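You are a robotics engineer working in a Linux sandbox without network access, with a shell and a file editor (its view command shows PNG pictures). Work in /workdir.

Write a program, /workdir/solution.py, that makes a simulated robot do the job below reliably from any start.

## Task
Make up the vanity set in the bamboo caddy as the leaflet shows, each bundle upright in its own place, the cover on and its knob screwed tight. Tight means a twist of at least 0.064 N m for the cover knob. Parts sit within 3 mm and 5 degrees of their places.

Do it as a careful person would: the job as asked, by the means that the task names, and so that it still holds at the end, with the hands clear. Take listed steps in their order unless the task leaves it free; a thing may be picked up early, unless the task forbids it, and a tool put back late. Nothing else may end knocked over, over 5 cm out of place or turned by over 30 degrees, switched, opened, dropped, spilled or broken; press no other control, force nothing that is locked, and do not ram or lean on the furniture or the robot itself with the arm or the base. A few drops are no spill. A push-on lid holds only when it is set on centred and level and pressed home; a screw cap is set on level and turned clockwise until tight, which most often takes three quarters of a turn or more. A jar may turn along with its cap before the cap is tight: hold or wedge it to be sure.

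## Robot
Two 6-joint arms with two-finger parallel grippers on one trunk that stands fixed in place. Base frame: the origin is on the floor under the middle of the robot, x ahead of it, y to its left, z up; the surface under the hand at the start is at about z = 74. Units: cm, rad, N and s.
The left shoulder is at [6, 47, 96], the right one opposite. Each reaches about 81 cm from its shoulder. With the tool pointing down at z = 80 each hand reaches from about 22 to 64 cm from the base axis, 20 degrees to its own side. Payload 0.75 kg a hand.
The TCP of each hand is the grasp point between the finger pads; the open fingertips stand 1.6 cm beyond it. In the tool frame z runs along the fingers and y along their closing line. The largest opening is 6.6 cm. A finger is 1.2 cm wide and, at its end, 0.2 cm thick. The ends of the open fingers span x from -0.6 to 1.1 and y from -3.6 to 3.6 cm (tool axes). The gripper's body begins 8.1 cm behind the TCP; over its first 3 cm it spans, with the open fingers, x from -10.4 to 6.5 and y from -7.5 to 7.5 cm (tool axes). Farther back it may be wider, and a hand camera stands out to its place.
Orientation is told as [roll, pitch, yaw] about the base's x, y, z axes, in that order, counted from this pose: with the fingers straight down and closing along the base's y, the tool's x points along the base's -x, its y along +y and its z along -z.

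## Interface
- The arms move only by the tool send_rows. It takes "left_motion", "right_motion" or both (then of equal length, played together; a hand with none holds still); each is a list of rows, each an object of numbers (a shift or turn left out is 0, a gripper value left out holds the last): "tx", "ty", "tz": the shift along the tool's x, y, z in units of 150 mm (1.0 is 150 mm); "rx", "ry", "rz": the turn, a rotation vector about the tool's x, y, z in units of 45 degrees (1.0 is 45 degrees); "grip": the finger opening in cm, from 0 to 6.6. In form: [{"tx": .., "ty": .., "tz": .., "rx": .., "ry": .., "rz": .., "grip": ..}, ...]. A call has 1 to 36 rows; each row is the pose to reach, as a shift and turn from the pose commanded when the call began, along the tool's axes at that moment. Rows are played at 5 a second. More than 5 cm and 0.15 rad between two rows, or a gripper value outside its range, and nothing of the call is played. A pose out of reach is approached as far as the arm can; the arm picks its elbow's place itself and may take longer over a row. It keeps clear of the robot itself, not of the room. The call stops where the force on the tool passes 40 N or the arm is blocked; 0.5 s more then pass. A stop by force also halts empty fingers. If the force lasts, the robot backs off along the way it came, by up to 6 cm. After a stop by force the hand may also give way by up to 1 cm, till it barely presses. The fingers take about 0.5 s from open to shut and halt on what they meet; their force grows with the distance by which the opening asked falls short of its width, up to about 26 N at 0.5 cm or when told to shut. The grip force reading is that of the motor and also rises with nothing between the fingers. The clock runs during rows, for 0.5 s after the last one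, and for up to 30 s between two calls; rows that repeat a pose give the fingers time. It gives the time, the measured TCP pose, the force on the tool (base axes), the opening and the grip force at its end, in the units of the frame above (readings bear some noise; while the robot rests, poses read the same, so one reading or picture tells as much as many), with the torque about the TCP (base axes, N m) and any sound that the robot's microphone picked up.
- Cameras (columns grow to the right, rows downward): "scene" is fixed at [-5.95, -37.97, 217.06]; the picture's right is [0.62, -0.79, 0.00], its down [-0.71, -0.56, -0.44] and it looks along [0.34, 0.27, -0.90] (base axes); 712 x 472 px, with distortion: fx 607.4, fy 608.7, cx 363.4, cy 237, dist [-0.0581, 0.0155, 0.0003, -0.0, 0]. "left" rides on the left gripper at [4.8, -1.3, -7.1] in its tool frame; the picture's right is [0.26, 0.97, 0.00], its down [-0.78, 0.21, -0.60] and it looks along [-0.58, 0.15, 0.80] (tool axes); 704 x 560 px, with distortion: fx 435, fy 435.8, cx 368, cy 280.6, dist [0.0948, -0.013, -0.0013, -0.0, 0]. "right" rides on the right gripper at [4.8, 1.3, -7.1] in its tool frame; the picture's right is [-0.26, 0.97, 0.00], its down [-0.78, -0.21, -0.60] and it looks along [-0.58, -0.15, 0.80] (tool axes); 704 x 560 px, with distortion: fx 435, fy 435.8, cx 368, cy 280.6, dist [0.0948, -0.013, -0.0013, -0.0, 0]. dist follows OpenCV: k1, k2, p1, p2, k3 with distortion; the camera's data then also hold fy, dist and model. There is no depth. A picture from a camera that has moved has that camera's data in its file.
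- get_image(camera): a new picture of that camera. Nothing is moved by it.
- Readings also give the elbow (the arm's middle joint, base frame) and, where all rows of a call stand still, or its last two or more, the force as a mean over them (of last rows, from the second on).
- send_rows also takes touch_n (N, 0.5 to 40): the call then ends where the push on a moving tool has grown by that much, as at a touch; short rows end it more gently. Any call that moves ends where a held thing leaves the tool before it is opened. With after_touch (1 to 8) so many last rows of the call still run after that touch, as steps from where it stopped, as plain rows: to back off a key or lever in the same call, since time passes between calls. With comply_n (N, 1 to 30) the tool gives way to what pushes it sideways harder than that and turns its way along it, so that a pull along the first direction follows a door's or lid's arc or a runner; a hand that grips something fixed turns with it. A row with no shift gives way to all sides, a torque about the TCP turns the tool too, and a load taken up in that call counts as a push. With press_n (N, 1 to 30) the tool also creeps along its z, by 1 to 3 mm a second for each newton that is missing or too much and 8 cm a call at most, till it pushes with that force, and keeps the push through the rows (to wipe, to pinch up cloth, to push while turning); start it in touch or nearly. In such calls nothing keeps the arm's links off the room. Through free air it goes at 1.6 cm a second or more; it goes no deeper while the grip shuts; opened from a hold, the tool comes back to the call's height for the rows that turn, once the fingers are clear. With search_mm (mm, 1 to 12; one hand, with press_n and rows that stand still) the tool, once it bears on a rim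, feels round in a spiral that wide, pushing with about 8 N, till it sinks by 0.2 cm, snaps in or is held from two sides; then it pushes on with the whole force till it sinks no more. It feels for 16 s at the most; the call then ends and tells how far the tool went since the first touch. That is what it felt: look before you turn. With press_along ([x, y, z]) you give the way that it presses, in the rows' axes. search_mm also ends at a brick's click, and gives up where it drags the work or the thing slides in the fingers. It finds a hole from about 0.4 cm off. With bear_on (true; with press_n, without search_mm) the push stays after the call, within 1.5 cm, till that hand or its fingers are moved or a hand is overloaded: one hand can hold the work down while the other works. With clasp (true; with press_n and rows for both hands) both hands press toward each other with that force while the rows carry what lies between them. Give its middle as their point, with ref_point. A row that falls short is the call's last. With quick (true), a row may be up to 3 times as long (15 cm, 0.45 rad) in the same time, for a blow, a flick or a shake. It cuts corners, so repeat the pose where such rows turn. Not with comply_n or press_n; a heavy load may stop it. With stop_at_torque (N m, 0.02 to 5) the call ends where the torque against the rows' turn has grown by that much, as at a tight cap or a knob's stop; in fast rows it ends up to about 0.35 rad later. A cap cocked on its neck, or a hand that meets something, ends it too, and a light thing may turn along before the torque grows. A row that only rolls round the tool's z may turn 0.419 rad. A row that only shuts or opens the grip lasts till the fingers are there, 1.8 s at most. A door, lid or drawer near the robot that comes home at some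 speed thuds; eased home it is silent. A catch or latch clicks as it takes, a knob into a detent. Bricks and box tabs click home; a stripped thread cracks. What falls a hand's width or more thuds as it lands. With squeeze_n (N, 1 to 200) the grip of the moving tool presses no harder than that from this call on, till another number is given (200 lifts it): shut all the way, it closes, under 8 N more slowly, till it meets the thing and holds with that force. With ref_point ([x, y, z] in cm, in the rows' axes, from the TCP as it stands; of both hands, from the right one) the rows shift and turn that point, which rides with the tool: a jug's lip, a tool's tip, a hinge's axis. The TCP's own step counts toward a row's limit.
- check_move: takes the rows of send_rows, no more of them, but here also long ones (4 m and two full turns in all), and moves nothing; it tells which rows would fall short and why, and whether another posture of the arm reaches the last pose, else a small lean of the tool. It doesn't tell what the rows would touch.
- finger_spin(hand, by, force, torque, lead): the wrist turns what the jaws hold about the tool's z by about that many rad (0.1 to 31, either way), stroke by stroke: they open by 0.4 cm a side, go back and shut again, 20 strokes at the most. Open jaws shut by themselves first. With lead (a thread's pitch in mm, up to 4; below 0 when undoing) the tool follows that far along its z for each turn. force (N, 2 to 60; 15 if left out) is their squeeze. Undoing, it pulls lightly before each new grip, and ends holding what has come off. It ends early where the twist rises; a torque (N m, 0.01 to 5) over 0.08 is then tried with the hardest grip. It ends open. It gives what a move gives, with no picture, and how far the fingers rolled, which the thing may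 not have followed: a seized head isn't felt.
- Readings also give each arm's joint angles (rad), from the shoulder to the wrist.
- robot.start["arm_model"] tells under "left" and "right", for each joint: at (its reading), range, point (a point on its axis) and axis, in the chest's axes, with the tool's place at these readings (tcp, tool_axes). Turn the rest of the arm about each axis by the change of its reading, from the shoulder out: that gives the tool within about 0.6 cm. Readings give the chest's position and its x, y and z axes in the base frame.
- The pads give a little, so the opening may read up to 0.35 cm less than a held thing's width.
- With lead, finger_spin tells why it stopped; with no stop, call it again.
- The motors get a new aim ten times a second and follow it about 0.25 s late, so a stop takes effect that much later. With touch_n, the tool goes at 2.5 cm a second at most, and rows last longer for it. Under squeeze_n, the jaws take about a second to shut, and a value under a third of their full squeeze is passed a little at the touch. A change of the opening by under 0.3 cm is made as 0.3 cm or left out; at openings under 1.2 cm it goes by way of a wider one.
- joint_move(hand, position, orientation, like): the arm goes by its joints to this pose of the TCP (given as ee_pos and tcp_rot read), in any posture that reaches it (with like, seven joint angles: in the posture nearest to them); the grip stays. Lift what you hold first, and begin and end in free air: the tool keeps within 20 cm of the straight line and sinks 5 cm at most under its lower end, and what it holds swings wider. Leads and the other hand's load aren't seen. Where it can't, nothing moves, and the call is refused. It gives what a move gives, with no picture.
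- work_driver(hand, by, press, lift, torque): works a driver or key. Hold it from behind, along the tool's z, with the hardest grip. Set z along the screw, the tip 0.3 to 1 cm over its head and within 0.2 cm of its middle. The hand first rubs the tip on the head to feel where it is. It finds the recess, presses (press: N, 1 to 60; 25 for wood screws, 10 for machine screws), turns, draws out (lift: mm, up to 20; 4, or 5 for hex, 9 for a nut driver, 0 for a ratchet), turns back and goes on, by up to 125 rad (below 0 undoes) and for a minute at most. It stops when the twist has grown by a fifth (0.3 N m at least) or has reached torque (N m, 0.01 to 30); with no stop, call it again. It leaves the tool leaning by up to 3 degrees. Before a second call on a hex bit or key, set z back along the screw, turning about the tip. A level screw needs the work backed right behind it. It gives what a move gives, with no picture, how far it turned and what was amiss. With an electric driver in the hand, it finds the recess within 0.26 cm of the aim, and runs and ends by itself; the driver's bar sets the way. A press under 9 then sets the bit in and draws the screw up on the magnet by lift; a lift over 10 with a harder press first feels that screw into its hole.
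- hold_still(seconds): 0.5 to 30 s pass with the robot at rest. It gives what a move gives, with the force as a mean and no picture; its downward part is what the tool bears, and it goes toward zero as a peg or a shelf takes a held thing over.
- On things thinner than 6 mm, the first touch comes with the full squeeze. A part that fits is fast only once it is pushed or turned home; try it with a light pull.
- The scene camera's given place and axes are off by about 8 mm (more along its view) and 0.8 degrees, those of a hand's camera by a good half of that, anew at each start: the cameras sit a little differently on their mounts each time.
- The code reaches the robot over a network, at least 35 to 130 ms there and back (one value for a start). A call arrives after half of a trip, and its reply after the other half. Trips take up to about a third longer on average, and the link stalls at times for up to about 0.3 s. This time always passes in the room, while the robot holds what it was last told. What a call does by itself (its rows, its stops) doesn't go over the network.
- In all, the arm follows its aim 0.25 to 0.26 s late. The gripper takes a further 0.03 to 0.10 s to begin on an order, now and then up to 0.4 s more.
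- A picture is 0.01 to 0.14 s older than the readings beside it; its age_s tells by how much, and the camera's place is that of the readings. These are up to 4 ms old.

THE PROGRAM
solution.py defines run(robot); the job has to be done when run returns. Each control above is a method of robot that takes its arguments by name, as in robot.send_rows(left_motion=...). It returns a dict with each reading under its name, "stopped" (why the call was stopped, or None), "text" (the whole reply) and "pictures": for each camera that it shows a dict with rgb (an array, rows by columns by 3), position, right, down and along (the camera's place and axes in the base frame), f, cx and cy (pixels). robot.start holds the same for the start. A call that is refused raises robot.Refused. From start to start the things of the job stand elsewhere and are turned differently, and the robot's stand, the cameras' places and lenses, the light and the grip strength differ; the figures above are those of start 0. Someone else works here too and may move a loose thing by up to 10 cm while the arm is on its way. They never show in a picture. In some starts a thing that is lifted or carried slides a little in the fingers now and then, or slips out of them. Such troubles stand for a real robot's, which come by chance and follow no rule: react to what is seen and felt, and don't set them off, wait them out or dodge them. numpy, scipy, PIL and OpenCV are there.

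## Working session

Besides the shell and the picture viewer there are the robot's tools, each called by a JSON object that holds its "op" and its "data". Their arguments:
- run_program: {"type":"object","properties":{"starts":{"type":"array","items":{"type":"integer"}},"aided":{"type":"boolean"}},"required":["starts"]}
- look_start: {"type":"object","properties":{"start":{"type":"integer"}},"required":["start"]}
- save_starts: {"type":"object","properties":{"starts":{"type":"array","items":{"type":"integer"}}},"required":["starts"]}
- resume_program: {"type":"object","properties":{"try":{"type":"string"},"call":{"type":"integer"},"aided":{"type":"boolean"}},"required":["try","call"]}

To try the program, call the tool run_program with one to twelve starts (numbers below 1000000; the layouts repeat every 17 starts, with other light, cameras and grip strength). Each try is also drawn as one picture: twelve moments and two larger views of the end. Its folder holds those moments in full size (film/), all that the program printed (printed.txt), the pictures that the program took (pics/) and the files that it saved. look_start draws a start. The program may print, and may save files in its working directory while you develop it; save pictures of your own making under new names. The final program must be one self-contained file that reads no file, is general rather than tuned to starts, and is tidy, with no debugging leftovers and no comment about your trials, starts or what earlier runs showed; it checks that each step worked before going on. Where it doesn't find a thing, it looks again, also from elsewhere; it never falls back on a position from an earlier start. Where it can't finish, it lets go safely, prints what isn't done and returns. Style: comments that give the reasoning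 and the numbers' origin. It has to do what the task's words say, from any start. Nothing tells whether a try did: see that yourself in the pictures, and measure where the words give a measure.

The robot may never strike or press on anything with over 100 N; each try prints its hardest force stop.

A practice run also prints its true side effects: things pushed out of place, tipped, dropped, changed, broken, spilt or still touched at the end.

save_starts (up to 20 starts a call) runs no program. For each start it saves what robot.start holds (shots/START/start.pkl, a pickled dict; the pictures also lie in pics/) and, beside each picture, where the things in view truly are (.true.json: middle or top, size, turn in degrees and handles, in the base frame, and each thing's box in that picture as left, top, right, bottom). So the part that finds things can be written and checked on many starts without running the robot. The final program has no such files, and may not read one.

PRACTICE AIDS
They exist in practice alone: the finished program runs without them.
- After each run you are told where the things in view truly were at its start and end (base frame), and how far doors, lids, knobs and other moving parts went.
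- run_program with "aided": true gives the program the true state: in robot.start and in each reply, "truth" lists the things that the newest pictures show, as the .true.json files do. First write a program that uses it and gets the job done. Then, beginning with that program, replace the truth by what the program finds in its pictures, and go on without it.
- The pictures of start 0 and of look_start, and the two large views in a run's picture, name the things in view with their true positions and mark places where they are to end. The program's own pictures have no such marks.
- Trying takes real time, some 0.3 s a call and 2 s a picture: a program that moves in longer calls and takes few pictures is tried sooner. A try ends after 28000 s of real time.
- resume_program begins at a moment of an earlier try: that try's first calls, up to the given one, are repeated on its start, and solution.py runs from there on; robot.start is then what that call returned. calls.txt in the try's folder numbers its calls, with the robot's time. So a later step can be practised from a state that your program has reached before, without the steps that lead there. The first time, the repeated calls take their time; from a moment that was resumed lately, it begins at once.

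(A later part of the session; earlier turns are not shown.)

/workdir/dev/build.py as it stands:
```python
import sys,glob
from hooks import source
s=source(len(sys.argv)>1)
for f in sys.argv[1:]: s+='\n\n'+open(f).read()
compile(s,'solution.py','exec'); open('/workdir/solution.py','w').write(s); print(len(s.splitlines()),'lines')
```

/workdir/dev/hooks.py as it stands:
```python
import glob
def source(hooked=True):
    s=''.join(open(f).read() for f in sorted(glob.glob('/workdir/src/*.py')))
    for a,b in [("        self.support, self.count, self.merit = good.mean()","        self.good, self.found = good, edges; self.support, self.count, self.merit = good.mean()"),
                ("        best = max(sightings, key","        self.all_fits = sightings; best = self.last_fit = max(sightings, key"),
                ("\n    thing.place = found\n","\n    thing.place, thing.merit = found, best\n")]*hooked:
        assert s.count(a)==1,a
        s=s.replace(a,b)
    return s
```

{"op": "run_program", "data": {"starts": [170051,170052,170053,170054,170055,170056,170057,170058,170059,170060,170061,170062], "aided": false}}

```text
start 170051: the program ran to its end; ended at 1018 s after 494 calls; force stops 0; side effects: none; picture: runs/053_start170051/film.png
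truly, at the start (base frame, cm): divider middle [48.0, -21.4, 78.5], turned -95.0 degrees; divider middle [47.4, -27.4, 78.5], turned -95.0 degrees; pink swab bundle middle [46.9, 18.6, 78.6], turned 121.0 degrees; blue banded pad stack middle [62.0, -24.7, 76.3], turned 83.0 degrees; black swab bundle middle [35.4, -15.1, 78.6], turned -142.0 degrees; clear cover middle [58.0, -9.6, 78.3], turned 70.0 degrees; cover knob middle [41.5, 10.0, 76.2], turned -27.0 degrees; bamboo caddy middle [44.3, -6.0, 76.9], turned -95.0 degrees; vanity set kitting board middle [45.3, -6.1, 75.2], turned -95.0 degrees
truly, at the end (base frame, cm): divider middle [44.5, -3.6, 78.8], turned -95.0 degrees; divider middle [44.0, -8.6, 78.8], turned 85.0 degrees; pink swab bundle middle [44.7, -1.2, 79.2], turned -35.0 degrees; blue banded pad stack middle [44.3, -6.1, 78.9], turned 163.0 degrees; black swab bundle middle [43.8, -11.1, 79.2], turned -119.0 degrees; clear cover middle [44.2, -6.0, 81.5], turned 84.0 degrees; cover knob middle [44.2, -6.0, 85.2], turned 17.0 degrees
The vanity set is made up.

start 170052: the program ran to its end; ended at 1350 s after 710 calls; force stops 0; side effects: none; picture: runs/053_start170052/film.png
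truly, at the start (base frame, cm): divider middle [54.2, -13.2, 78.5], turned -96.0 degrees; divider middle [53.5, -19.1, 78.5], turned -96.0 degrees; pink swab bundle middle [44.3, 18.2, 78.6], turned 120.0 degrees; blue banded pad stack middle [74.1, 18.7, 75.8], turned 85.0 degrees; black swab bundle middle [37.9, 10.5, 78.6], turned -63.0 degrees; clear cover middle [65.0, -7.1, 78.3], turned 89.0 degrees; cover knob middle [39.9, -15.6, 76.2], turned 145.0 degrees; bamboo caddy middle [50.9, 2.3, 76.9], turned -96.0 degrees; vanity set kitting board middle [51.9, 2.2, 75.2], turned -96.0 degrees
truly, at the end (base frame, cm): divider middle [51.2, 4.8, 78.8], turned -97.0 degrees; divider middle [50.6, -0.1, 78.8], turned -97.0 degrees; pink swab bundle middle [51.5, 7.3, 79.2], turned -2.0 degrees; blue banded pad stack middle [50.9, 2.3, 78.9], turned 165.0 degrees; black swab bundle middle [50.3, -2.6, 79.2], turned -55.0 degrees; clear cover middle [50.9, 2.3, 81.5], turned 83.0 degrees; cover knob middle [50.9, 2.3, 85.2], turned -112.0 degrees
the right divider catches
The vanity set is made up.

start 170053: the program ran to its end; ended at 1148 s after 568 calls; force stops 0; side effects: none; picture: runs/053_start170053/film.png
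truly, at the start (base frame, cm): divider middle [58.0, -19.6, 78.5], turned -84.0 degrees; divider middle [58.6, -25.6, 78.5], turned -84.0 degrees; pink swab bundle middle [38.8, 0.9, 78.6], turned -151.0 degrees; blue banded pad stack middle [58.5, 13.4, 78.3], turned 99.0 degrees; black swab bundle middle [41.1, 12.7, 78.6], turned -176.0 degrees; clear cover middle [62.1, -0.2, 78.3], turned 76.0 degrees; cover knob middle [41.3, -13.0, 76.2], turned -64.0 degrees; bamboo caddy middle [51.5, -5.2, 76.9], turned -84.0 degrees; vanity set kitting board middle [52.5, -5.1, 75.2], turned -84.0 degrees
truly, at the end (base frame, cm): divider middle [51.2, -2.7, 78.8], turned 95.0 degrees; divider middle [51.8, -7.6, 78.8], turned -85.0 degrees; pink swab bundle middle [51.0, -0.2, 79.2], turned 126.0 degrees; blue banded pad stack middle [51.4, -5.0, 78.9], turned 107.0 degrees; black swab bundle middle [51.9, -10.0, 79.2], turned -162.0 degrees; clear cover middle [51.5, -5.1, 81.5], turned -85.0 degrees; cover knob middle [51.5, -5.1, 85.2], turned -35.0 degrees
the left divider has missed its slots
The vanity set is made up.

start 170054: the program ran to its end; ended at 1119 s after 521 calls; force stops 0; side effects: none; picture: runs/053_start170054/film.png
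truly, at the start (base frame, cm): divider middle [49.2, -13.7, 78.5], turned -87.0 degrees; divider middle [49.6, -19.7, 78.5], turned -87.0 degrees; pink swab bundle middle [30.6, 12.2, 78.6], turned 175.0 degrees; blue banded pad stack middle [57.4, 17.7, 78.3], turned 51.0 degrees; black swab bundle middle [46.4, 17.7, 78.6], turned -122.0 degrees; clear cover middle [53.9, 1.6, 78.3], turned -87.0 degrees; cover knob middle [31.9, -15.0, 76.2], turned 95.0 degrees; bamboo caddy middle [43.4, 1.0, 76.9], turned -87.0 degrees; vanity set kitting board middle [44.4, 1.0, 75.2], turned -87.0 degrees; vanity set leaflet middle [76.2, 1.3, 87.3], turned -75.0 degrees
truly, at the end (base frame, cm): divider middle [42.8, 3.4, 79.2], turned -87.0 degrees; divider middle [43.1, -1.6, 79.2], turned -87.0 degrees; pink swab bundle middle [41.2, 5.7, 80.7], turned 85.0 degrees; blue banded pad stack middle [42.7, 0.9, 79.3], turned 20.0 degrees; black swab bundle middle [43.1, -4.6, 79.7], turned -95.0 degrees; clear cover middle [54.0, 13.4, 78.3], turned -86.0 degrees; cover knob middle [31.9, -15.0, 76.2], turned 95.0 degrees
the fingers missed the cover
the cover does not go down
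the cover does not go down
the cover does not go down
no arm can move the pink bundle as needed
no arm can move the pink bundle as needed
no arm can move the pink bundle as needed
no arm can move the pink bundle as needed
the pink bundle is not found
no arm can move the pink bundle as needed
the pink bundle is not found
no arm can move the pink bundle as needed
Not done: pink bundle, pad stack, black bundle, cover, knob.

start 170055: the program ran to its end; ended at 1035 s after 502 calls; force stops 0; side effects: none; picture: runs/053_start170055/film.png
truly, at the start (base frame, cm): divider middle [49.6, -22.0, 78.5], turned -94.0 degrees; divider middle [49.1, -27.9, 78.5], turned -94.0 degrees; pink swab bundle middle [43.6, 16.3, 78.6], turned 67.0 degrees; blue banded pad stack middle [57.1, 8.2, 78.3], turned 138.0 degrees; black swab bundle middle [32.2, -13.0, 78.6], turned -31.0 degrees; clear cover middle [60.6, -7.3, 78.3], turned -75.0 degrees; cover knob middle [34.3, -2.3, 76.2], turned -131.0 degrees; bamboo caddy middle [45.7, -6.6, 76.9], turned -94.0 degrees; vanity set kitting board middle [46.7, -6.7, 75.2], turned -94.0 degrees
truly, at the end (base frame, cm): divider middle [45.8, -4.1, 78.8], turned -94.0 degrees; divider middle [45.5, -9.1, 78.8], turned 85.0 degrees; pink swab bundle middle [46.0, -1.6, 79.2], turned 69.0 degrees; blue banded pad stack middle [45.6, -6.5, 78.9], turned 109.0 degrees; black swab bundle middle [45.3, -11.5, 79.2], turned -86.0 degrees; clear cover middle [45.7, -6.6, 81.5], turned -95.0 degrees; cover knob middle [45.7, -6.6, 85.2], turned -20.0 degrees
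The vanity set is made up.

start 170056: the program ran to its end; ended at 1005 s after 525 calls; force stops 0; side effects: none; picture: runs/053_start170056/film.png
truly, at the start (base frame, cm): divider middle [51.0, -10.0, 78.5], turned -91.0 degrees; divider middle [50.9, -16.0, 78.5], turned -91.0 degrees; pink swab bundle middle [36.2, 0.3, 78.6], turned -135.0 degrees; blue banded pad stack middle [59.7, 25.1, 78.3], turned 17.0 degrees; black swab bundle middle [36.0, 29.6, 78.6], turned 80.0 degrees; clear cover middle [61.0, 8.4, 78.3], turned 123.0 degrees; cover knob middle [31.2, 23.2, 75.3], turned -15.0 degrees; bamboo caddy middle [46.2, 5.1, 76.9], turned -91.0 degrees; vanity set kitting board middle [47.2, 5.1, 75.2], turned -91.0 degrees
truly, at the end (base frame, cm): divider middle [46.3, 7.6, 78.8], turned -91.0 degrees; divider middle [46.2, 2.6, 78.8], turned -91.0 degrees; pink swab bundle middle [46.3, 10.1, 79.2], turned -121.0 degrees; blue banded pad stack middle [46.2, 5.2, 78.9], turned -52.0 degrees; black swab bundle middle [46.1, 0.3, 79.2], turned -60.0 degrees; clear cover middle [46.2, 5.1, 81.5], turned 88.0 degrees; cover knob middle [46.2, 5.1, 85.2], turned 73.0 degrees
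the knob does not go on the stud
The vanity set is made up.

start 170057: the program ran to its end; ended at 1057 s after 520 calls; force stops 0; side effects: none; picture: runs/053_start170057/film.png
truly, at the start (base frame, cm): divider middle [49.3, -13.1, 78.5], turned -88.0 degrees; divider middle [49.5, -19.1, 78.5], turned -88.0 degrees; pink swab bundle middle [37.8, 36.3, 75.8], turned -174.0 degrees; blue banded pad stack middle [64.8, -1.7, 77.4], turned -84.0 degrees; black swab bundle middle [33.4, 19.7, 78.6], turned -41.0 degrees; clear cover middle [59.3, 11.4, 78.3], turned -115.0 degrees; cover knob middle [41.7, -22.4, 76.2], turned -21.0 degrees; bamboo caddy middle [43.8, 1.7, 76.9], turned -88.0 degrees; vanity set kitting board middle [44.8, 1.7, 75.2], turned -88.0 degrees
truly, at the end (base frame, cm): divider middle [43.8, 4.2, 78.8], turned -88.0 degrees; divider middle [43.9, -0.8, 78.8], turned -89.0 degrees; pink swab bundle middle [43.7, 6.7, 79.2], turned 45.0 degrees; blue banded pad stack middle [43.8, 1.8, 78.9], turned -5.0 degrees; black swab bundle middle [44.0, -3.2, 79.2], turned -139.0 degrees; clear cover middle [43.8, 1.7, 81.5], turned -89.0 degrees; cover knob middle [43.8, 1.7, 85.2], turned -116.0 degrees
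The vanity set is made up.

start 170058: the program ran to its end; ended at 989 s after 491 calls; force stops 0; side effects: none; picture: runs/053_start170058/film.png
truly, at the start (base frame, cm): divider middle [49.5, -20.6, 78.5], turned -86.0 degrees; divider middle [49.9, -26.6, 78.5], turned -86.0 degrees; pink swab bundle middle [33.9, -0.9, 78.6], turned -73.0 degrees; blue banded pad stack middle [59.7, -19.0, 78.3], turned 70.0 degrees; black swab bundle middle [38.2, -21.5, 78.6], turned 96.0 degrees; clear cover middle [55.2, -1.7, 78.3], turned -94.0 degrees; cover knob middle [48.6, -31.4, 76.2], turned 12.0 degrees; bamboo caddy middle [43.6, -6.0, 76.9], turned -86.0 degrees; vanity set kitting board middle [44.6, -5.9, 75.2], turned -86.0 degrees
truly, at the end (base frame, cm): divider middle [43.5, -3.5, 78.8], turned -87.0 degrees; divider middle [43.8, -8.5, 78.8], turned -87.0 degrees; pink swab bundle middle [43.4, -1.0, 79.2], turned -148.0 degrees; blue banded pad stack middle [43.5, -6.1, 78.9], turned 125.0 degrees; black swab bundle middle [44.0, -11.0, 79.2], turned 116.0 degrees; clear cover middle [43.6, -5.9, 81.5], turned -87.0 degrees; cover knob middle [43.6, -5.9, 85.2], turned -142.0 degrees
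The vanity set is made up.

start 170059: the program ran to its end; ended at 1033 s after 510 calls; force stops 0; side effects: none; picture: runs/053_start170059/film.png
truly, at the start (base frame, cm): divider middle [52.2, -3.2, 78.5], turned -84.0 degrees; divider middle [52.8, -9.2, 78.5], turned -84.0 degrees; pink swab bundle middle [24.5, 19.5, 75.8], turned -86.0 degrees; blue banded pad stack middle [53.3, 45.7, 75.9], turned -172.0 degrees; black swab bundle middle [37.2, 6.6, 78.6], turned 40.0 degrees; clear cover middle [60.4, -15.2, 78.1], turned 180.0 degrees; cover knob middle [46.9, -6.5, 76.2], turned -137.0 degrees; bamboo caddy middle [45.7, 11.2, 76.9], turned -84.0 degrees; vanity set kitting board middle [46.7, 11.3, 75.2], turned -84.0 degrees; vanity set leaflet middle [79.2, 22.8, 87.3], turned -74.0 degrees
truly, at the end (base frame, cm): divider middle [45.4, 13.8, 78.8], turned -84.0 degrees; divider middle [45.9, 8.8, 78.8], turned -84.0 degrees; pink swab bundle middle [45.3, 16.2, 79.2], turned 129.0 degrees; blue banded pad stack middle [45.6, 11.3, 78.9], turned -12.0 degrees; black swab bundle middle [46.2, 6.3, 79.2], turned 47.0 degrees; clear cover middle [45.7, 11.3, 81.5], turned -85.0 degrees; cover knob middle [45.7, 11.3, 85.2], turned 50.0 degrees; bamboo caddy middle [45.7, 11.2, 76.9], turned -84.0 degrees
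The vanity set is made up.

start 170060: the program ran to its end; ended at 440 s after 209 calls; force stops 0; side effects: none; picture: runs/053_start170060/film.png
truly, at the start (base frame, cm): divider middle [55.9, -20.7, 78.5], turned -91.0 degrees; divider middle [55.8, -26.7, 78.5], turned -91.0 degrees; pink swab bundle middle [42.0, 1.2, 78.6], turned -118.0 degrees; blue banded pad stack middle [62.8, 12.1, 78.3], turned -87.0 degrees; black swab bundle middle [54.2, 20.5, 78.6], turned -91.0 degrees; clear cover middle [61.0, -9.5, 78.3], turned 99.0 degrees; cover knob middle [45.5, -17.3, 76.2], turned 13.0 degrees; bamboo caddy middle [51.2, -5.6, 76.9], turned -91.0 degrees; vanity set kitting board middle [52.2, -5.7, 75.2], turned -91.0 degrees
truly, at the end (base frame, cm): divider middle [56.3, -17.8, 76.1], turned 89.0 degrees; divider middle [55.8, -26.7, 78.5], turned -91.0 degrees; pink swab bundle middle [42.0, 1.2, 78.6], turned -118.0 degrees; blue banded pad stack middle [62.8, 12.1, 78.3], turned -87.0 degrees; black swab bundle middle [54.2, 20.5, 78.6], turned -91.0 degrees; clear cover middle [61.0, -9.5, 78.3], turned 99.0 degrees; cover knob middle [45.5, -17.3, 76.2], turned 13.0 degrees
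the left divider catches
the left divider catches
the left divider catches
the left divider does not go down
the left divider does not go down
no arm can move the left divider as needed
no arm can move the left divider as needed
no arm can move the left divider as needed
no arm can move the left divider as needed
no arm can move the left divider as needed
no arm can move the left divider as needed
Not done: left divider, right divider, pink bundle, pad stack, black bundle, cover, knob.

start 170061: the program ran to its end; ended at 817 s after 388 calls; force stops 0; side effects: none; picture: runs/053_start170061/film.png
truly, at the start (base frame, cm): divider middle [52.7, -23.9, 78.5], turned -95.0 degrees; divider middle [52.1, -29.9, 78.5], turned -95.0 degrees; pink swab bundle middle [47.6, 26.3, 75.8], turned 179.0 degrees; blue banded pad stack middle [59.7, 12.8, 78.3], turned -26.0 degrees; black swab bundle middle [42.9, 9.8, 78.6], turned -157.0 degrees; clear cover middle [62.8, -16.8, 78.3], turned -117.0 degrees; cover knob middle [35.7, -19.2, 76.2], turned -93.0 degrees; bamboo caddy middle [49.0, -8.5, 76.9], turned -95.0 degrees; vanity set kitting board middle [50.0, -8.6, 75.2], turned -95.0 degrees
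truly, at the end (base frame, cm): divider middle [53.1, -22.4, 79.0], turned -95.0 degrees; divider middle [52.2, -29.9, 78.5], turned -95.0 degrees; pink swab bundle middle [47.6, 26.3, 75.8], turned 179.0 degrees; blue banded pad stack middle [59.7, 12.8, 78.3], turned -26.0 degrees; black swab bundle middle [43.0, 9.8, 78.6], turned -157.0 degrees; clear cover middle [62.8, -16.8, 78.3], turned -117.0 degrees; cover knob middle [35.7, -19.2, 76.2], turned -93.0 degrees
the left divider sticks in its slots
the left divider catches
the left divider catches
the left divider does not go down
the left divider does not go down
the right divider is not found
the right divider is not found
the right divider is not found
the right arm fell short
the right divider is not found
the right arm fell short
the right arm fell short
the right arm fell short
the right arm fell short
the right arm fell short
Not done: left divider, right divider, pink bundle, pad stack, black bundle, cover, knob.

start 170062: the program ran to its end; ended at 1250 s after 663 calls; force stops 0; side effects: none; picture: runs/053_start170062/film.png
truly, at the start (base frame, cm): divider middle [48.9, -12.0, 78.5], turned -87.0 degrees; divider middle [49.2, -18.0, 78.5], turned -87.0 degrees; pink swab bundle middle [42.2, 24.8, 78.6], turned -74.0 degrees; blue banded pad stack middle [59.9, -13.4, 78.3], turned -122.0 degrees; black swab bundle middle [30.8, -0.1, 78.6], turned 131.0 degrees; clear cover middle [55.4, 16.9, 78.3], turned -68.0 degrees; cover knob middle [45.7, -26.8, 75.3], turned 143.0 degrees; bamboo caddy middle [43.1, 2.7, 76.9], turned -87.0 degrees; vanity set kitting board middle [44.1, 2.7, 75.2], turned -87.0 degrees
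truly, at the end (base frame, cm): divider middle [43.0, 5.3, 78.8], turned -87.0 degrees; divider middle [43.3, 0.2, 78.8], turned -87.0 degrees; pink swab bundle middle [42.8, 7.6, 79.2], turned 164.0 degrees; blue banded pad stack middle [43.2, 2.7, 78.9], turned -36.0 degrees; black swab bundle middle [43.4, -2.3, 79.2], turned 92.0 degrees; clear cover middle [43.1, 2.7, 81.5], turned -87.0 degrees; cover knob middle [43.1, 2.7, 85.2], turned -88.0 degrees
The vanity set is made up.
```

```bash
cd /workdir; ls runs/053_start170060 runs/053_start170060/film; ls runs/053_start170060/pics | wc -l; ls runs/053_start170060/pics | head -50 | tr '\n' ' '; cat dev/rp.py | head -30
```

```text
runs/053_start170060:
calls.txt
film
film.png
pics
printed.txt
solution.py

runs/053_start170060/film:
00_0s.png
01_16s.png
02_42s.png
03_72s.png
04_132s.png
05_169s.png
06_202s.png
07_250s.png
08_303s.png
09_347s.png
10_394s.png
11_440s.png
170
000_left.json 000_left.png 000_right.json 000_right.png 000_scene.json 000_scene.png 004_scene.json 004_scene.png 005_scene.json 005_scene.png 007_left.json 007_left.png 010_left.json 010_left.png 012_left.json 012_left.png 015_left.json 015_left.png 017_left.json 017_left.png 020_left.json 020_left.png 024_left.json 024_left.png 029_right.json 029_right.png 031_right.json 031_right.png 034_right.json 034_right.png 036_right.json 036_right.png 039_right.json 039_right.png 042_right.json 042_right.png 044_right.json 044_right.png 049_right.json 049_right.png 051_right.json 051_right.png 061_left.json 061_left.png 062_right.json 062_right.png 065_left.json 065_left.png 066_right.json 066_right.png """Replay logged fits: python3 dev/rp.py names runs...  gives support and error; also with the thing displaced by 3 cm"""
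import sys; sys.path.insert(0,'/workdir/dev')
from cmp import *
S={}
for run in sys.argv[2:]:
    for nm,name,true,tilt in logged(run):
        if name not in sys.argv[1]: continue
        row=[]
        for k in (0,1):
            c,t,V,prior=replay(run,nm)
            if k:
                if t.holder: row+=[0]; continue
                a=int(nm[1:])*2.4; t.place=shifted(t.place,3*np.array([np.cos(a),np.sin(a),0]))
            ok=c.fit(t,V,prior); f=c.last_fit; n=sum(g.count for g in f.fits); s=sum(g.count*g.support for g in f.fits)/max(n,30)
            row+=[s] if k else [s,length((t.now()[:3,3]-true)[:2])]
        S.setdefault(name,[]).append(row)
for k,v in S.items(): v=np.array(v); print(k,len(v),'low',np.sort(v[:,0])[:4],'err %.3f'%np.sqrt((v[:,1]**2).mean()),np.sort(v[:,1])[-3:],'false',np.sort(v[:,2])[-4:])
```

View /workdir/runs/053_start170054/film.png

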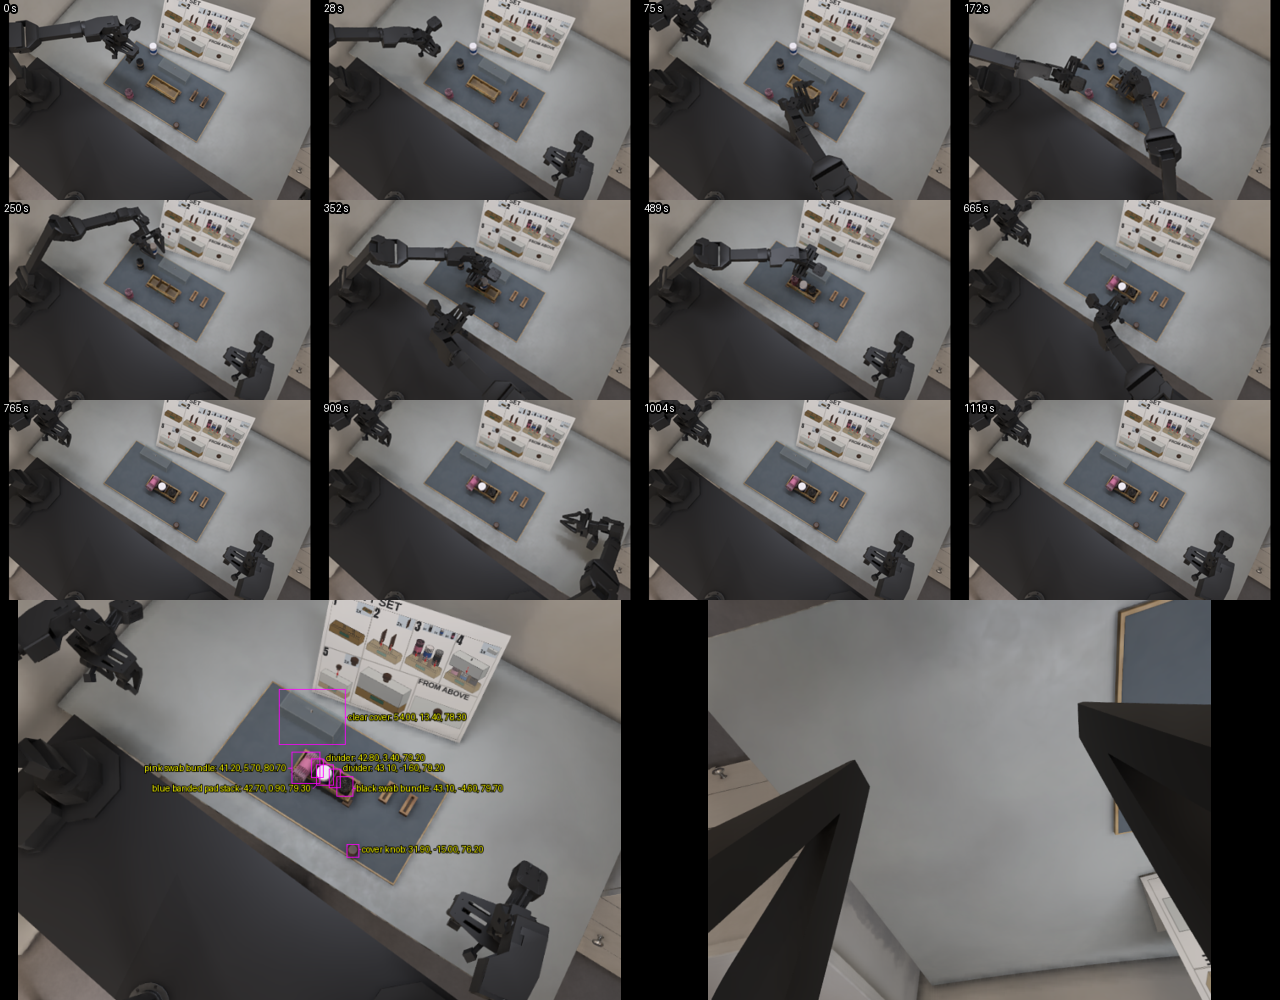

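```bash
cd /workdir && sed "1s/MAXREC=12/MAXREC=2/; 1s/SCREW=True/SCREW=False/" dev/trace.py > /tmp/trace.py && python3 dev/build.py dev/aid.py /tmp/trace.py; cat runs/053_start170060/pics/062_right.json | head -c 900; ls runs/053_start170054/pics | grep png | tr '\n' ' ' | cut -c 1200-2600
```

```text
2618 lines
{"position": [51.49, -2.46, 94.8], "right": [0.9874, -0.1529, -0.0413], "down": [-0.145, -0.9777, 0.1519], "along": [-0.0636, -0.144, -0.9875], "f": 435.0, "cx": 368.0, "cy": 280.6, "fy": 435.8, "dist": [0.0948, -0.013, -0.0013, -0.0, 0], "model": "radial", "age_s": 0.036}ng 311_left.png 313_left.png 321_scene.png 323_left.png 325_left.png 327_left.png 329_left.png 331_left.png 336_right.png 339_left.png 341_left.png 350_right.png 351_left.png 352_right.png 353_left.png 358_right.png 359_left.png 362_right.png 363_left.png 366_right.png 367_left.png 371_right.png 372_left.png 375_right.png 376_left.png 379_right.png 380_left.png 384_right.png 385_left.png 388_right.png 389_left.png 392_left.png 396_right.png 398_right.png 401_left.png 403_left.png 407_right.png 409_scene.png 411_left.png 413_left.png 415_left.png 417_left.png 419_scene.png 421_left.png 423_left.png 425_left.png 427_left.png 430_scene.png 432_left.png 434_left.png 436_left.png 438_left.png 440_scene.png 442_left.png 444_left.png 446_left.png 448_left.png 450_scene.png 452_left.png 454_left.png 456_left.png 458_left.png 460_scene.png 462_left.png 464_left.png 466_left.png 468_left.png 470_scene.png 472_left.png 474_left.png 476_left.png 478_left.png 480_left.png 482_left.png 484_left.png 487_right.png 489_right.png 492_right.png 494_right.png 496_right.png 498_right.png 500_right.png 503_scene.png 505_left.png 507_left.png 509_left.png 511_left.png 513_scene.png 515_left.png 517_left.png 519_left.png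 521_left.png 523_scene.png 525_left.png 527_left.png 529_left.png 531_left.png 533_left.png 535_left.png 537_left.png 541_right.png 543_right.png 545_right.png 548_right.png 550_right.
```

{"op": "run_program", "data": {"starts": [170054,170060,170061,170053], "aided": true}}

```text
start 170054: the program ran to its end; ended at 534 s after 300 calls; force stops 0; side effects: none; picture: runs/054_start170054/film.png
truly, at the start (base frame, cm): divider middle [49.2, -13.7, 78.5], turned -87.0 degrees; divider middle [49.6, -19.7, 78.5], turned -87.0 degrees; pink swab bundle middle [30.6, 12.2, 78.6], turned 175.0 degrees; blue banded pad stack middle [57.4, 17.7, 78.3], turned 51.0 degrees; black swab bundle middle [46.4, 17.7, 78.6], turned -122.0 degrees; clear cover middle [53.9, 1.6, 78.3], turned -87.0 degrees; cover knob middle [31.9, -15.0, 76.2], turned 95.0 degrees; bamboo caddy middle [43.4, 1.0, 76.9], turned -87.0 degrees; vanity set kitting board middle [44.4, 1.0, 75.2], turned -87.0 degrees; vanity set leaflet middle [76.2, 1.3, 87.3], turned -75.0 degrees
truly, at the end (base frame, cm): divider middle [43.3, 3.5, 78.8], turned -87.0 degrees; divider middle [43.6, -1.6, 78.8], turned -87.0 degrees; pink swab bundle middle [43.3, 6.0, 79.2], turned -112.0 degrees; blue banded pad stack middle [43.4, 1.1, 78.9], turned -19.0 degrees; black swab bundle middle [43.7, -4.1, 79.2], turned -76.0 degrees; clear cover middle [43.4, 0.9, 81.5], turned -87.0 degrees; cover knob middle [43.4, 0.9, 85.8], turned -163.0 degrees; bamboo caddy middle [43.5, 1.0, 76.9], turned -87.0 degrees; vanity set kitting board middle [44.4, 1.0, 75.2], turned -87.0 degrees; vanity set leaflet middle [76.2, 1.3, 87.3], turned -75.0 degrees
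ABORT
['pin -0,1/-112', 'blu -1,-1/-19', 'bla 1,-1/-76']
calls 300 robot 533s real 1093s cpu 69 {'send_rows': 876, 'get_image': 123}

start 170060: the program ran to its end; ended at 854 s after 519 calls; force stops 0; side effects: none; picture: runs/054_start170060/film.png
truly, at the start (base frame, cm): divider middle [55.9, -20.7, 78.5], turned -91.0 degrees; divider middle [55.8, -26.7, 78.5], turned -91.0 degrees; pink swab bundle middle [42.0, 1.2, 78.6], turned -118.0 degrees; blue banded pad stack middle [62.8, 12.1, 78.3], turned -87.0 degrees; black swab bundle middle [54.2, 20.5, 78.6], turned -91.0 degrees; clear cover middle [61.0, -9.5, 78.3], turned 99.0 degrees; cover knob middle [45.5, -17.3, 76.2], turned 13.0 degrees; bamboo caddy middle [51.2, -5.6, 76.9], turned -91.0 degrees; vanity set kitting board middle [52.2, -5.7, 75.2], turned -91.0 degrees
truly, at the end (base frame, cm): divider middle [51.2, -3.1, 78.8], turned -91.0 degrees; divider middle [51.1, -8.1, 78.8], turned -91.0 degrees; pink swab bundle middle [51.4, -0.5, 79.2], turned -84.0 degrees; blue banded pad stack middle [51.2, -5.7, 78.9], turned -104.0 degrees; black swab bundle middle [51.0, -10.6, 79.2], turned -148.0 degrees; clear cover middle [51.2, -5.6, 81.5], turned 89.0 degrees; cover knob middle [51.2, -5.6, 85.8], turned -31.0 degrees; bamboo caddy middle [51.2, -5.6, 76.9], turned -91.0 degrees; vanity set kitting board middle [52.2, -5.7, 75.2], turned -91.0 degrees; vanity set leaflet middle [87.7, -7.1, 87.3], turned -99.0 degrees
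the left divider catches
ABORT
['pin -1,1/-84', 'blu 1,0/-104', 'bla 0,-1/-148']
calls 519 robot 853s real 1768s cpu 97 {'send_rows': 1456, 'get_image': 191}

start 170061: the program ran to its end; ended at 674 s after 368 calls; force stops 0; side effects: none; picture: runs/054_start170061/film.png
truly, at the start (base frame, cm): divider middle [52.7, -23.9, 78.5], turned -95.0 degrees; divider middle [52.1, -29.9, 78.5], turned -95.0 degrees; pink swab bundle middle [47.6, 26.3, 75.8], turned 179.0 degrees; blue banded pad stack middle [59.7, 12.8, 78.3], turned -26.0 degrees; black swab bundle middle [42.9, 9.8, 78.6], turned -157.0 degrees; clear cover middle [62.8, -16.8, 78.3], turned -117.0 degrees; cover knob middle [35.7, -19.2, 76.2], turned -93.0 degrees; bamboo caddy middle [49.0, -8.5, 76.9], turned -95.0 degrees; vanity set kitting board middle [50.0, -8.6, 75.2], turned -95.0 degrees
truly, at the end (base frame, cm): divider middle [49.2, -6.1, 78.8], turned -95.0 degrees; divider middle [48.8, -11.1, 78.8], turned -95.0 degrees; pink swab bundle middle [49.5, -3.5, 79.2], turned 30.0 degrees; blue banded pad stack middle [49.0, -8.7, 78.9], turned -24.0 degrees; black swab bundle middle [48.6, -13.5, 79.2], turned -110.0 degrees; clear cover middle [49.0, -8.6, 81.5], turned -95.0 degrees; cover knob middle [49.0, -8.6, 85.8], turned -149.0 degrees; bamboo caddy middle [49.0, -8.6, 76.9], turned -95.0 degrees; vanity set kitting board middle [50.0, -8.6, 75.2], turned -95.0 degrees; vanity set leaflet middle [86.3, -14.4, 87.3], turned -106.0 degrees
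ABORT
['pin -1,1/30', 'blu 1,0/-24', 'bla -1,0/-110']
calls 368 robot 673s real 1343s cpu 72 {'send_rows': 1105, 'get_image': 146}

start 170053: the program ran to its end; ended at 631 s after 331 calls; force stops 0; side effects: none; picture: runs/054_start170053/film.png
truly, at the start (base frame, cm): divider middle [58.0, -19.6, 78.5], turned -84.0 degrees; divider middle [58.6, -25.6, 78.5], turned -84.0 degrees; pink swab bundle middle [38.8, 0.9, 78.6], turned -151.0 degrees; blue banded pad stack middle [58.5, 13.4, 78.3], turned 99.0 degrees; black swab bundle middle [41.1, 12.7, 78.6], turned -176.0 degrees; clear cover middle [62.1, -0.2, 78.3], turned 76.0 degrees; cover knob middle [41.3, -13.0, 76.2], turned -64.0 degrees; bamboo caddy middle [51.5, -5.2, 76.9], turned -84.0 degrees; vanity set kitting board middle [52.5, -5.1, 75.2], turned -84.0 degrees
truly, at the end (base frame, cm): divider middle [51.2, -2.7, 78.8], turned -84.0 degrees; divider middle [51.7, -7.7, 78.8], turned -84.0 degrees; pink swab bundle middle [51.0, -0.2, 79.2], turned 158.0 degrees; blue banded pad stack middle [51.3, -5.1, 78.9], turned 106.0 degrees; black swab bundle middle [51.9, -10.1, 79.2], turned -153.0 degrees; clear cover middle [51.5, -5.1, 81.5], turned -84.0 degrees; cover knob middle [51.5, -5.1, 85.8], turned 37.0 degrees; bamboo caddy middle [51.5, -5.1, 76.9], turned -84.0 degrees; vanity set kitting board middle [52.5, -5.1, 75.2], turned -84.0 degrees; vanity set leaflet middle [87.7, 1.3, 87.3], turned -81.0 degrees
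ABORT
['pin 1,0/158', 'blu -0,-2/106', 'bla 0,-1/-153']
calls 331 robot 630s real 1231s cpu 73 {'send_rows': 1005, 'get_image': 126}
```

```bash
cd /workdir && cat dev/mont.py; for s in 170060 170061 170053; do ls runs/053_start$s/pics | grep png | sed 's/.png//; s/_left/L/; s/_right/R/; s/_scene/S/' | sed -n 18,75p | tr '\n' ' '; echo; done; sed -n 44,135p runs/053_start170060/calls.txt | awk '{printf "%s:%s%s ", $1,$2,substr($4,1,1)}'; echo; awk '/== insert_divider left/{f=1} f{print; n++} n>42{exit}' runs/054_start170060/log.txt | cut -c1-190
```

```text
import sys
from PIL import Image, ImageDraw
def mont(files,out,cols=2,scale=1.0,crop=None):
    ims=[Image.open(f).convert('RGB') for f in files]
    if crop: ims=[i.crop(crop) for i in ims]
    w=int(max(i.width for i in ims)*scale); h=int(max(i.height for i in ims)*scale)
    W=Image.new('RGB',(w*cols,h*((len(ims)+cols-1)//cols)))
    for k,(i,f) in enumerate(zip(ims,files)):
        i=i.resize((int(i.width*scale),int(i.height*scale)),Image.LANCZOS); ImageDraw.Draw(i).text((3,3),f.split('/')[-1],fill=(255,0,0))
        W.paste(i,((k%cols)*w,(k//cols)*h))
    W.save(out)
if __name__=='__main__':
    mont(sys.argv[4:],sys.argv[1],int(sys.argv[2]),float(sys.argv[3]))
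042R 044R 049R 051R 061L 062R 065L 066R 067L 068R 069L 070R 091L 092R 093L 094R 102L 103R 106L 107R 121L 122R 125L 126R 134L 135R 144L 145R 149L 150R 153L 154R 159L 160R 164L 165R 168L 169R 177S 179R 181R 183R 185R 188S 190R 192R 194R 196R 199S 201R 203R 205R 207R 210S 212R 214R 216R 218R 
041R 044R 049R 051R 061L 062R 065L 066R 088L 089R 096L 097R 098L 099R 103L 104R 106L 107R 122L 123R 132L 133R 135L 136R 148L 149R 158L 159R 160L 161R 162L 163R 167L 168R 172L 173R 179L 180R 183L 184R 185L 186R 187L 188R 193L 194R 202S 204R 206R 208R 210R 213S 215L 217L 219L 221L 224L 226L 
040R 043R 047R 049R 066L 067R 073L 074R 093L 094R 095L 096R 097L 098R 103L 104R 110L 111R 113L 114R 117L 118R 122R 124R 134L 135R 137L 138R 147L 148R 151L 152R 157L 158R 161R 163R 173L 174R 179L 180R 181L 182R 183L 184R 193L 194R 195L 196R 197L 198R 202L 203R 208L 209R 212L 214L 223R 224L 
44:135.2s 45:138.6s 46:143.2s 47:143.3g 48:143.5g 49:147.0s 50:148.2s 51:148.3g 52:148.5g 53:148.8g 54:149.0g 55:149.6g 56:149.7g 57:151.5s 58:152.7s 59:153.8s 60:155.0s 61:156.2s 62:157.6s 63:159.0s 64:160.2s 65:162.5s 66:164.7s 67:165.9s 68:169.3s 69:172.7s 70:173.8s 71:177.2s 72:180.6s 73:180.8g 74:181.0g 75:181.4g 76:181.5g 77:186.0s 78:187.2s 79:190.6s 80:193.9s 81:195.9s 82:197.5s 83:197.6g 84:197.8g 85:201.6s 86:201.7g 87:201.8g 88:203.8s 89:205.0s 90:206.2s 91:207.3s 92:208.7s 93:209.9s 94:211.7s 95:212.9s 96:216.3s 97:219.7s 98:221.4s 99:223.8s 100:223.9g 101:224.1g 102:228.3s 103:228.3g 104:228.5g 105:230.7s 106:232.1s 107:233.3s 108:235.5s 109:237.7s 110:240.3s 111:240.4g 112:240.6g 113:243.8s 114:245.7s 115:246.9s 116:250.3s 117:253.7s 118:256.2s 119:259.7s 120:259.8g 121:259.9g 122:262.1s 123:264.1s 124:264.2g 125:264.3g 126:266.6s 127:268.6s 128:268.7g 129:268.9g 130:270.8s 131:272.0s 132:273.2s 133:275.2s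 134:275.2g 135:275.4g 
== insert_divider left divider #44 t127
     #45 r n14 q2 0.94 lag[-3 -3  1  3  8 -7] F[-6. -6.  1.] M0.07 gap 4.23 [-2.59  0.01  9.03] tilt(-0.1,-0.2) yaw 0.1 
     #46 l n15 q2 1.77 lag[ 2 -7 12  0  3 -4] F[-4.  2.  0.] M-0.02 gap 6.61 [-16.94 -10.26  19.61] 
v003 #48 left  ok1 B0.8 T95/0.77 B0.8 T115/0.87 d0.88/1 [-2.57  0.02  8.07] tilt(0.4,-0.4) yaw -0.9 | true [-2.6  -0.05  8.1 ] tilt 1 yaw -1
     #49 r n13 q2 1.19 lag[-3 22 -7  2  3  5] F[ 5.  4. -1.] M-0.01 gap 4.23 [-2.47 -0.54  8.07] tilt(-0.3,-11.3) yaw -0.1 
v004 #51 left  ok1 B0.8 T112/0.57 B0.8 T112/0.89 d0.03/0 [-2.5  -0.5   8.07] tilt(-0.2,-11.5) yaw -0.2 | true [-2.49 -0.54  8.1 ] tilt 11 yaw 0
     #52 r n6 q2 1.21 lag[-3 -4 -6 -2  2  6] F[2. 1. 1.] M-0.03 gap 4.23 [-2.47 -0.58  7.43] tilt(-0.2,-11.5) yaw -0.2 
     #53 r n4 q2 1.22 lag[-4 -5 -9 -2  1  9] F[0. 0. 1.] M-0.03 gap 4.23 [-2.54 -0.64  7.06] tilt(-0.0,-11.6) yaw -0.4 
     #54 r n3 q2 1.23 lag[ -1  -4 -10   8  -6  -4] F[2. 2. 4.] M0.02 gap 4.23 [-2.2  -0.66  6.67] tilt(-0.7,-11.9) yaw -0.1 
WALK #54 cad1 z77.0 cover (78.3, 0)
     #55 r n10 q2 1.12 lag[ -1  -3   5   1   3 -10] F[-4. -5.  0.] M0.01 gap 4.23 [-2.24 -0.39  7.03] tilt(-0.1,-7.0) yaw -0.2 
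     #56 r n8 q2 1.06 lag[  2  -9   3  -6   7 -10] F[-5. -5.  2.] M0.02 gap 4.23 [-2.33 -0.23  6.97] tilt(-0.2,-5.2) yaw 0.2 
     #57 r n3 q2 1.06 lag[  2  -5 -21  11   0  -9] F[1. 1. 7.] M0.04 gap 4.23 [-2.44 -0.3   6.94] tilt(-0.7,-5.9) yaw 0.9 
     #58 r n14 q2 1.07 lag[  2  -6 -15   8  -1  -3] F[0. 1. 6.] M-0.01 gap 4.23 [-2.32 -0.4   6.78] tilt(-1.5,-6.4) yaw 1.4 
     #59 r n14 q2 0.96 lag[  7 -14  -6   1   8  -2] F[-6. -3.  6.] M0.04 gap 4.23 [-2.82  0.09  6.99] tilt(0.6,-1.8) yaw -0.1 
     #60 r n3 q2 0.99 lag[  4  -8 -14   7  -4   0] F[2. 2. 6.] M-0.02 gap 4.23 [-2.35 -0.04  6.85] tilt(-0.3,-2.6) yaw 0.2 
     #61 r n14 q2 0.98 lag[  5  -5 -20   4   0   2] F[3. 4. 8.] M0.03 gap 4.23 [-2.41 -0.03  6.72] tilt(-1.3,-3.3) yaw 0.6 
     #62 r n14 q2 0.98 lag[  9  -6 -17   2  -6   1] F[2. 2. 8.] M-0.05 gap 4.23 [-2.59 -0.11  6.62] tilt(-2.1,-4.4) yaw 1.2 
     #63 r n7 q2 0.95 lag[  2  27   6   6   7 -13] F[ 0. -0. -2.] M0.02 gap 4.23 [-2.2   0.07  8.31] tilt(-2.5,-4.0) yaw 1.2 
!! the left divider catches
== insert_divider left divider #63 t166
     #64 r n7 q2 0.89 lag[ 4 -1  1 -3  6 -5] F[-6. -4. -0.] M-0.02 gap 4.23 [-2.43  0.18  8.94] tilt(-0.2,-0.2) yaw -0.1 
v005 #66 left  ok0 B0.8 T88/0.80 B0.9 T118/0.81 d0.31/2 [-2.4   0.28  9.21] tilt(-0.1,-2.3) yaw -0.1 | true [-2.4   0.26  9.3 ] tilt 2 yaw 0
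     #67 r n11 q2 1.15 lag[ -6  25 -12   5   8   6] F[ 5.  4. -0.] M-0.05 gap 4.23 [-2.46 -0.48  8.18] tilt(-0.1,-11.1) yaw -0.3 
v006 #69 left  ok0 B0.8 T110/0.65 B0.8 T114/0.84 d0.00/1 [-2.47 -0.48  8.2 ] tilt(-0.1,-11.6) yaw -0.5 | true [-2.49 -0.54  8.3 ] tilt 11 yaw 0
     #70 r n3 q2 1.15 lag[ 0 -6 10  3  5 -3] F[-5. -4.  1.] M-0.04 gap 4.23 [-2.3  -0.44  8.08] tilt(-0.1,-11.4) yaw 0.0 
     #71 r n3 q2 1.15 lag[ -4  -5   6   1   8 -12] F[-5. -4. -0.] M0.07 gap 4.23 [-2.57 -0.58  8.16] tilt(0.1,-11.6) yaw 0.3 
     #72 r n3 q2 1.15 lag[ 4 -6 -3 -3  1 -3] F[0. 1. 2.] M0.06 gap 4.23 [-2.46 -0.55  7.97] tilt(-0.2,-11.5) yaw -0.2 
     #73 r n4 q2 1.16 lag[  3  -3 -10  -2   2   4] F[2. 1. 1.] M-0.01 gap 4.23 [-2.5  -0.44  7.44] tilt(-0.0,-11.7) yaw -0.3 
     #74 r n4 q2 1.17 lag[-8 -2 -9  3  0 -3] F[-0.  1.  2.] M-0.06 gap 4.23 [-2.45 -0.57  6.85] tilt(0.1,-11.6) yaw -0.1 
WALK #74 cad1 z77.0 cover (78.3, 0)
     #75 r n9 q2 1.08 lag[ 1 -9 12 -5 -5 -5] F[-4. -3. -0.] M0.03 gap 4.23 [-2.35 -0.43  7.09] tilt(-0.1,-7.4) yaw -0.4 
WALK #75 cad2 z77.0 cover (78.3, 0)
     #76 r n9 q2 1.01 lag[ 3 -6  3 -8  1  1] F[-5. -4.  1.] M0.04 gap 4.23 [-2.46 -0.24  6.76] tilt(-0.1,-5.1) yaw -0.4 
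     #77 r n11 q2 0.91 lag[ 5 -5  6 -8  1  0] F[-2. -1.  1.] M0.05 gap 4.23 [-2.48 -0.05  5.95] tilt(-0.3,-1.5) yaw -0.3 
v007 #79 left  ok0 B0.8 T69/0.67 B0.8 T106/0.79 d0.10/1 [-2.51 -0.12  6.  ] tilt(-0.2,-0.1) yaw -0.1 | true [-2.5  -0.14  6.1 ] tilt 1 yaw 0
     #80 r n8 q2 0.91 lag[  3   3 -16  -2  16   8] F[-4. -3.  2.] M-0.04 gap 4.23 [-2.41 -0.05  4.7 ] tilt(-0.4,0.4) yaw -0.1 
     #81 r n7 q2 0.91 lag[  3  -1 -18  -2  15   8] F[-1.  0.  1.] M-0.01 gap 4.23 [-2.5   0.06  3.92] tilt(-0.1,0.2) yaw -0.1 
v008 #83 left  ok0 B0.7 T35/0.77 B0.8 T87/0.70 d0.03/0 [-2.47  0.07  3.89] tilt(-0.0,-0.2) yaw -0.2 | true [-2.5   0.06  3.9 ] tilt 1 yaw 0
     #84 r n1 q2 0.91 lag[ 2  1 -5  3 10 -1] F[-5. -2.  1.] M-0.07 gap 4.23 [-2.43 -0.03  3.87] tilt(-0.2,0.0) yaw -0.1 
     #85 r n3 q2 0.91 lag[ 2  1 -5  1  5 -1] F[2. 1. 0.] M0.07 gap 5.84 [-2.55  0.07  6.6 ] 
     #86 r n13 q2 1.00 lag[  3  29 -16   8   8   0] F[ 6.  4. -0.] M-0.03 gap 5.84 [ 1.01  0.4  13.  ] 
== seen_at_rest left divider #86 t196
```

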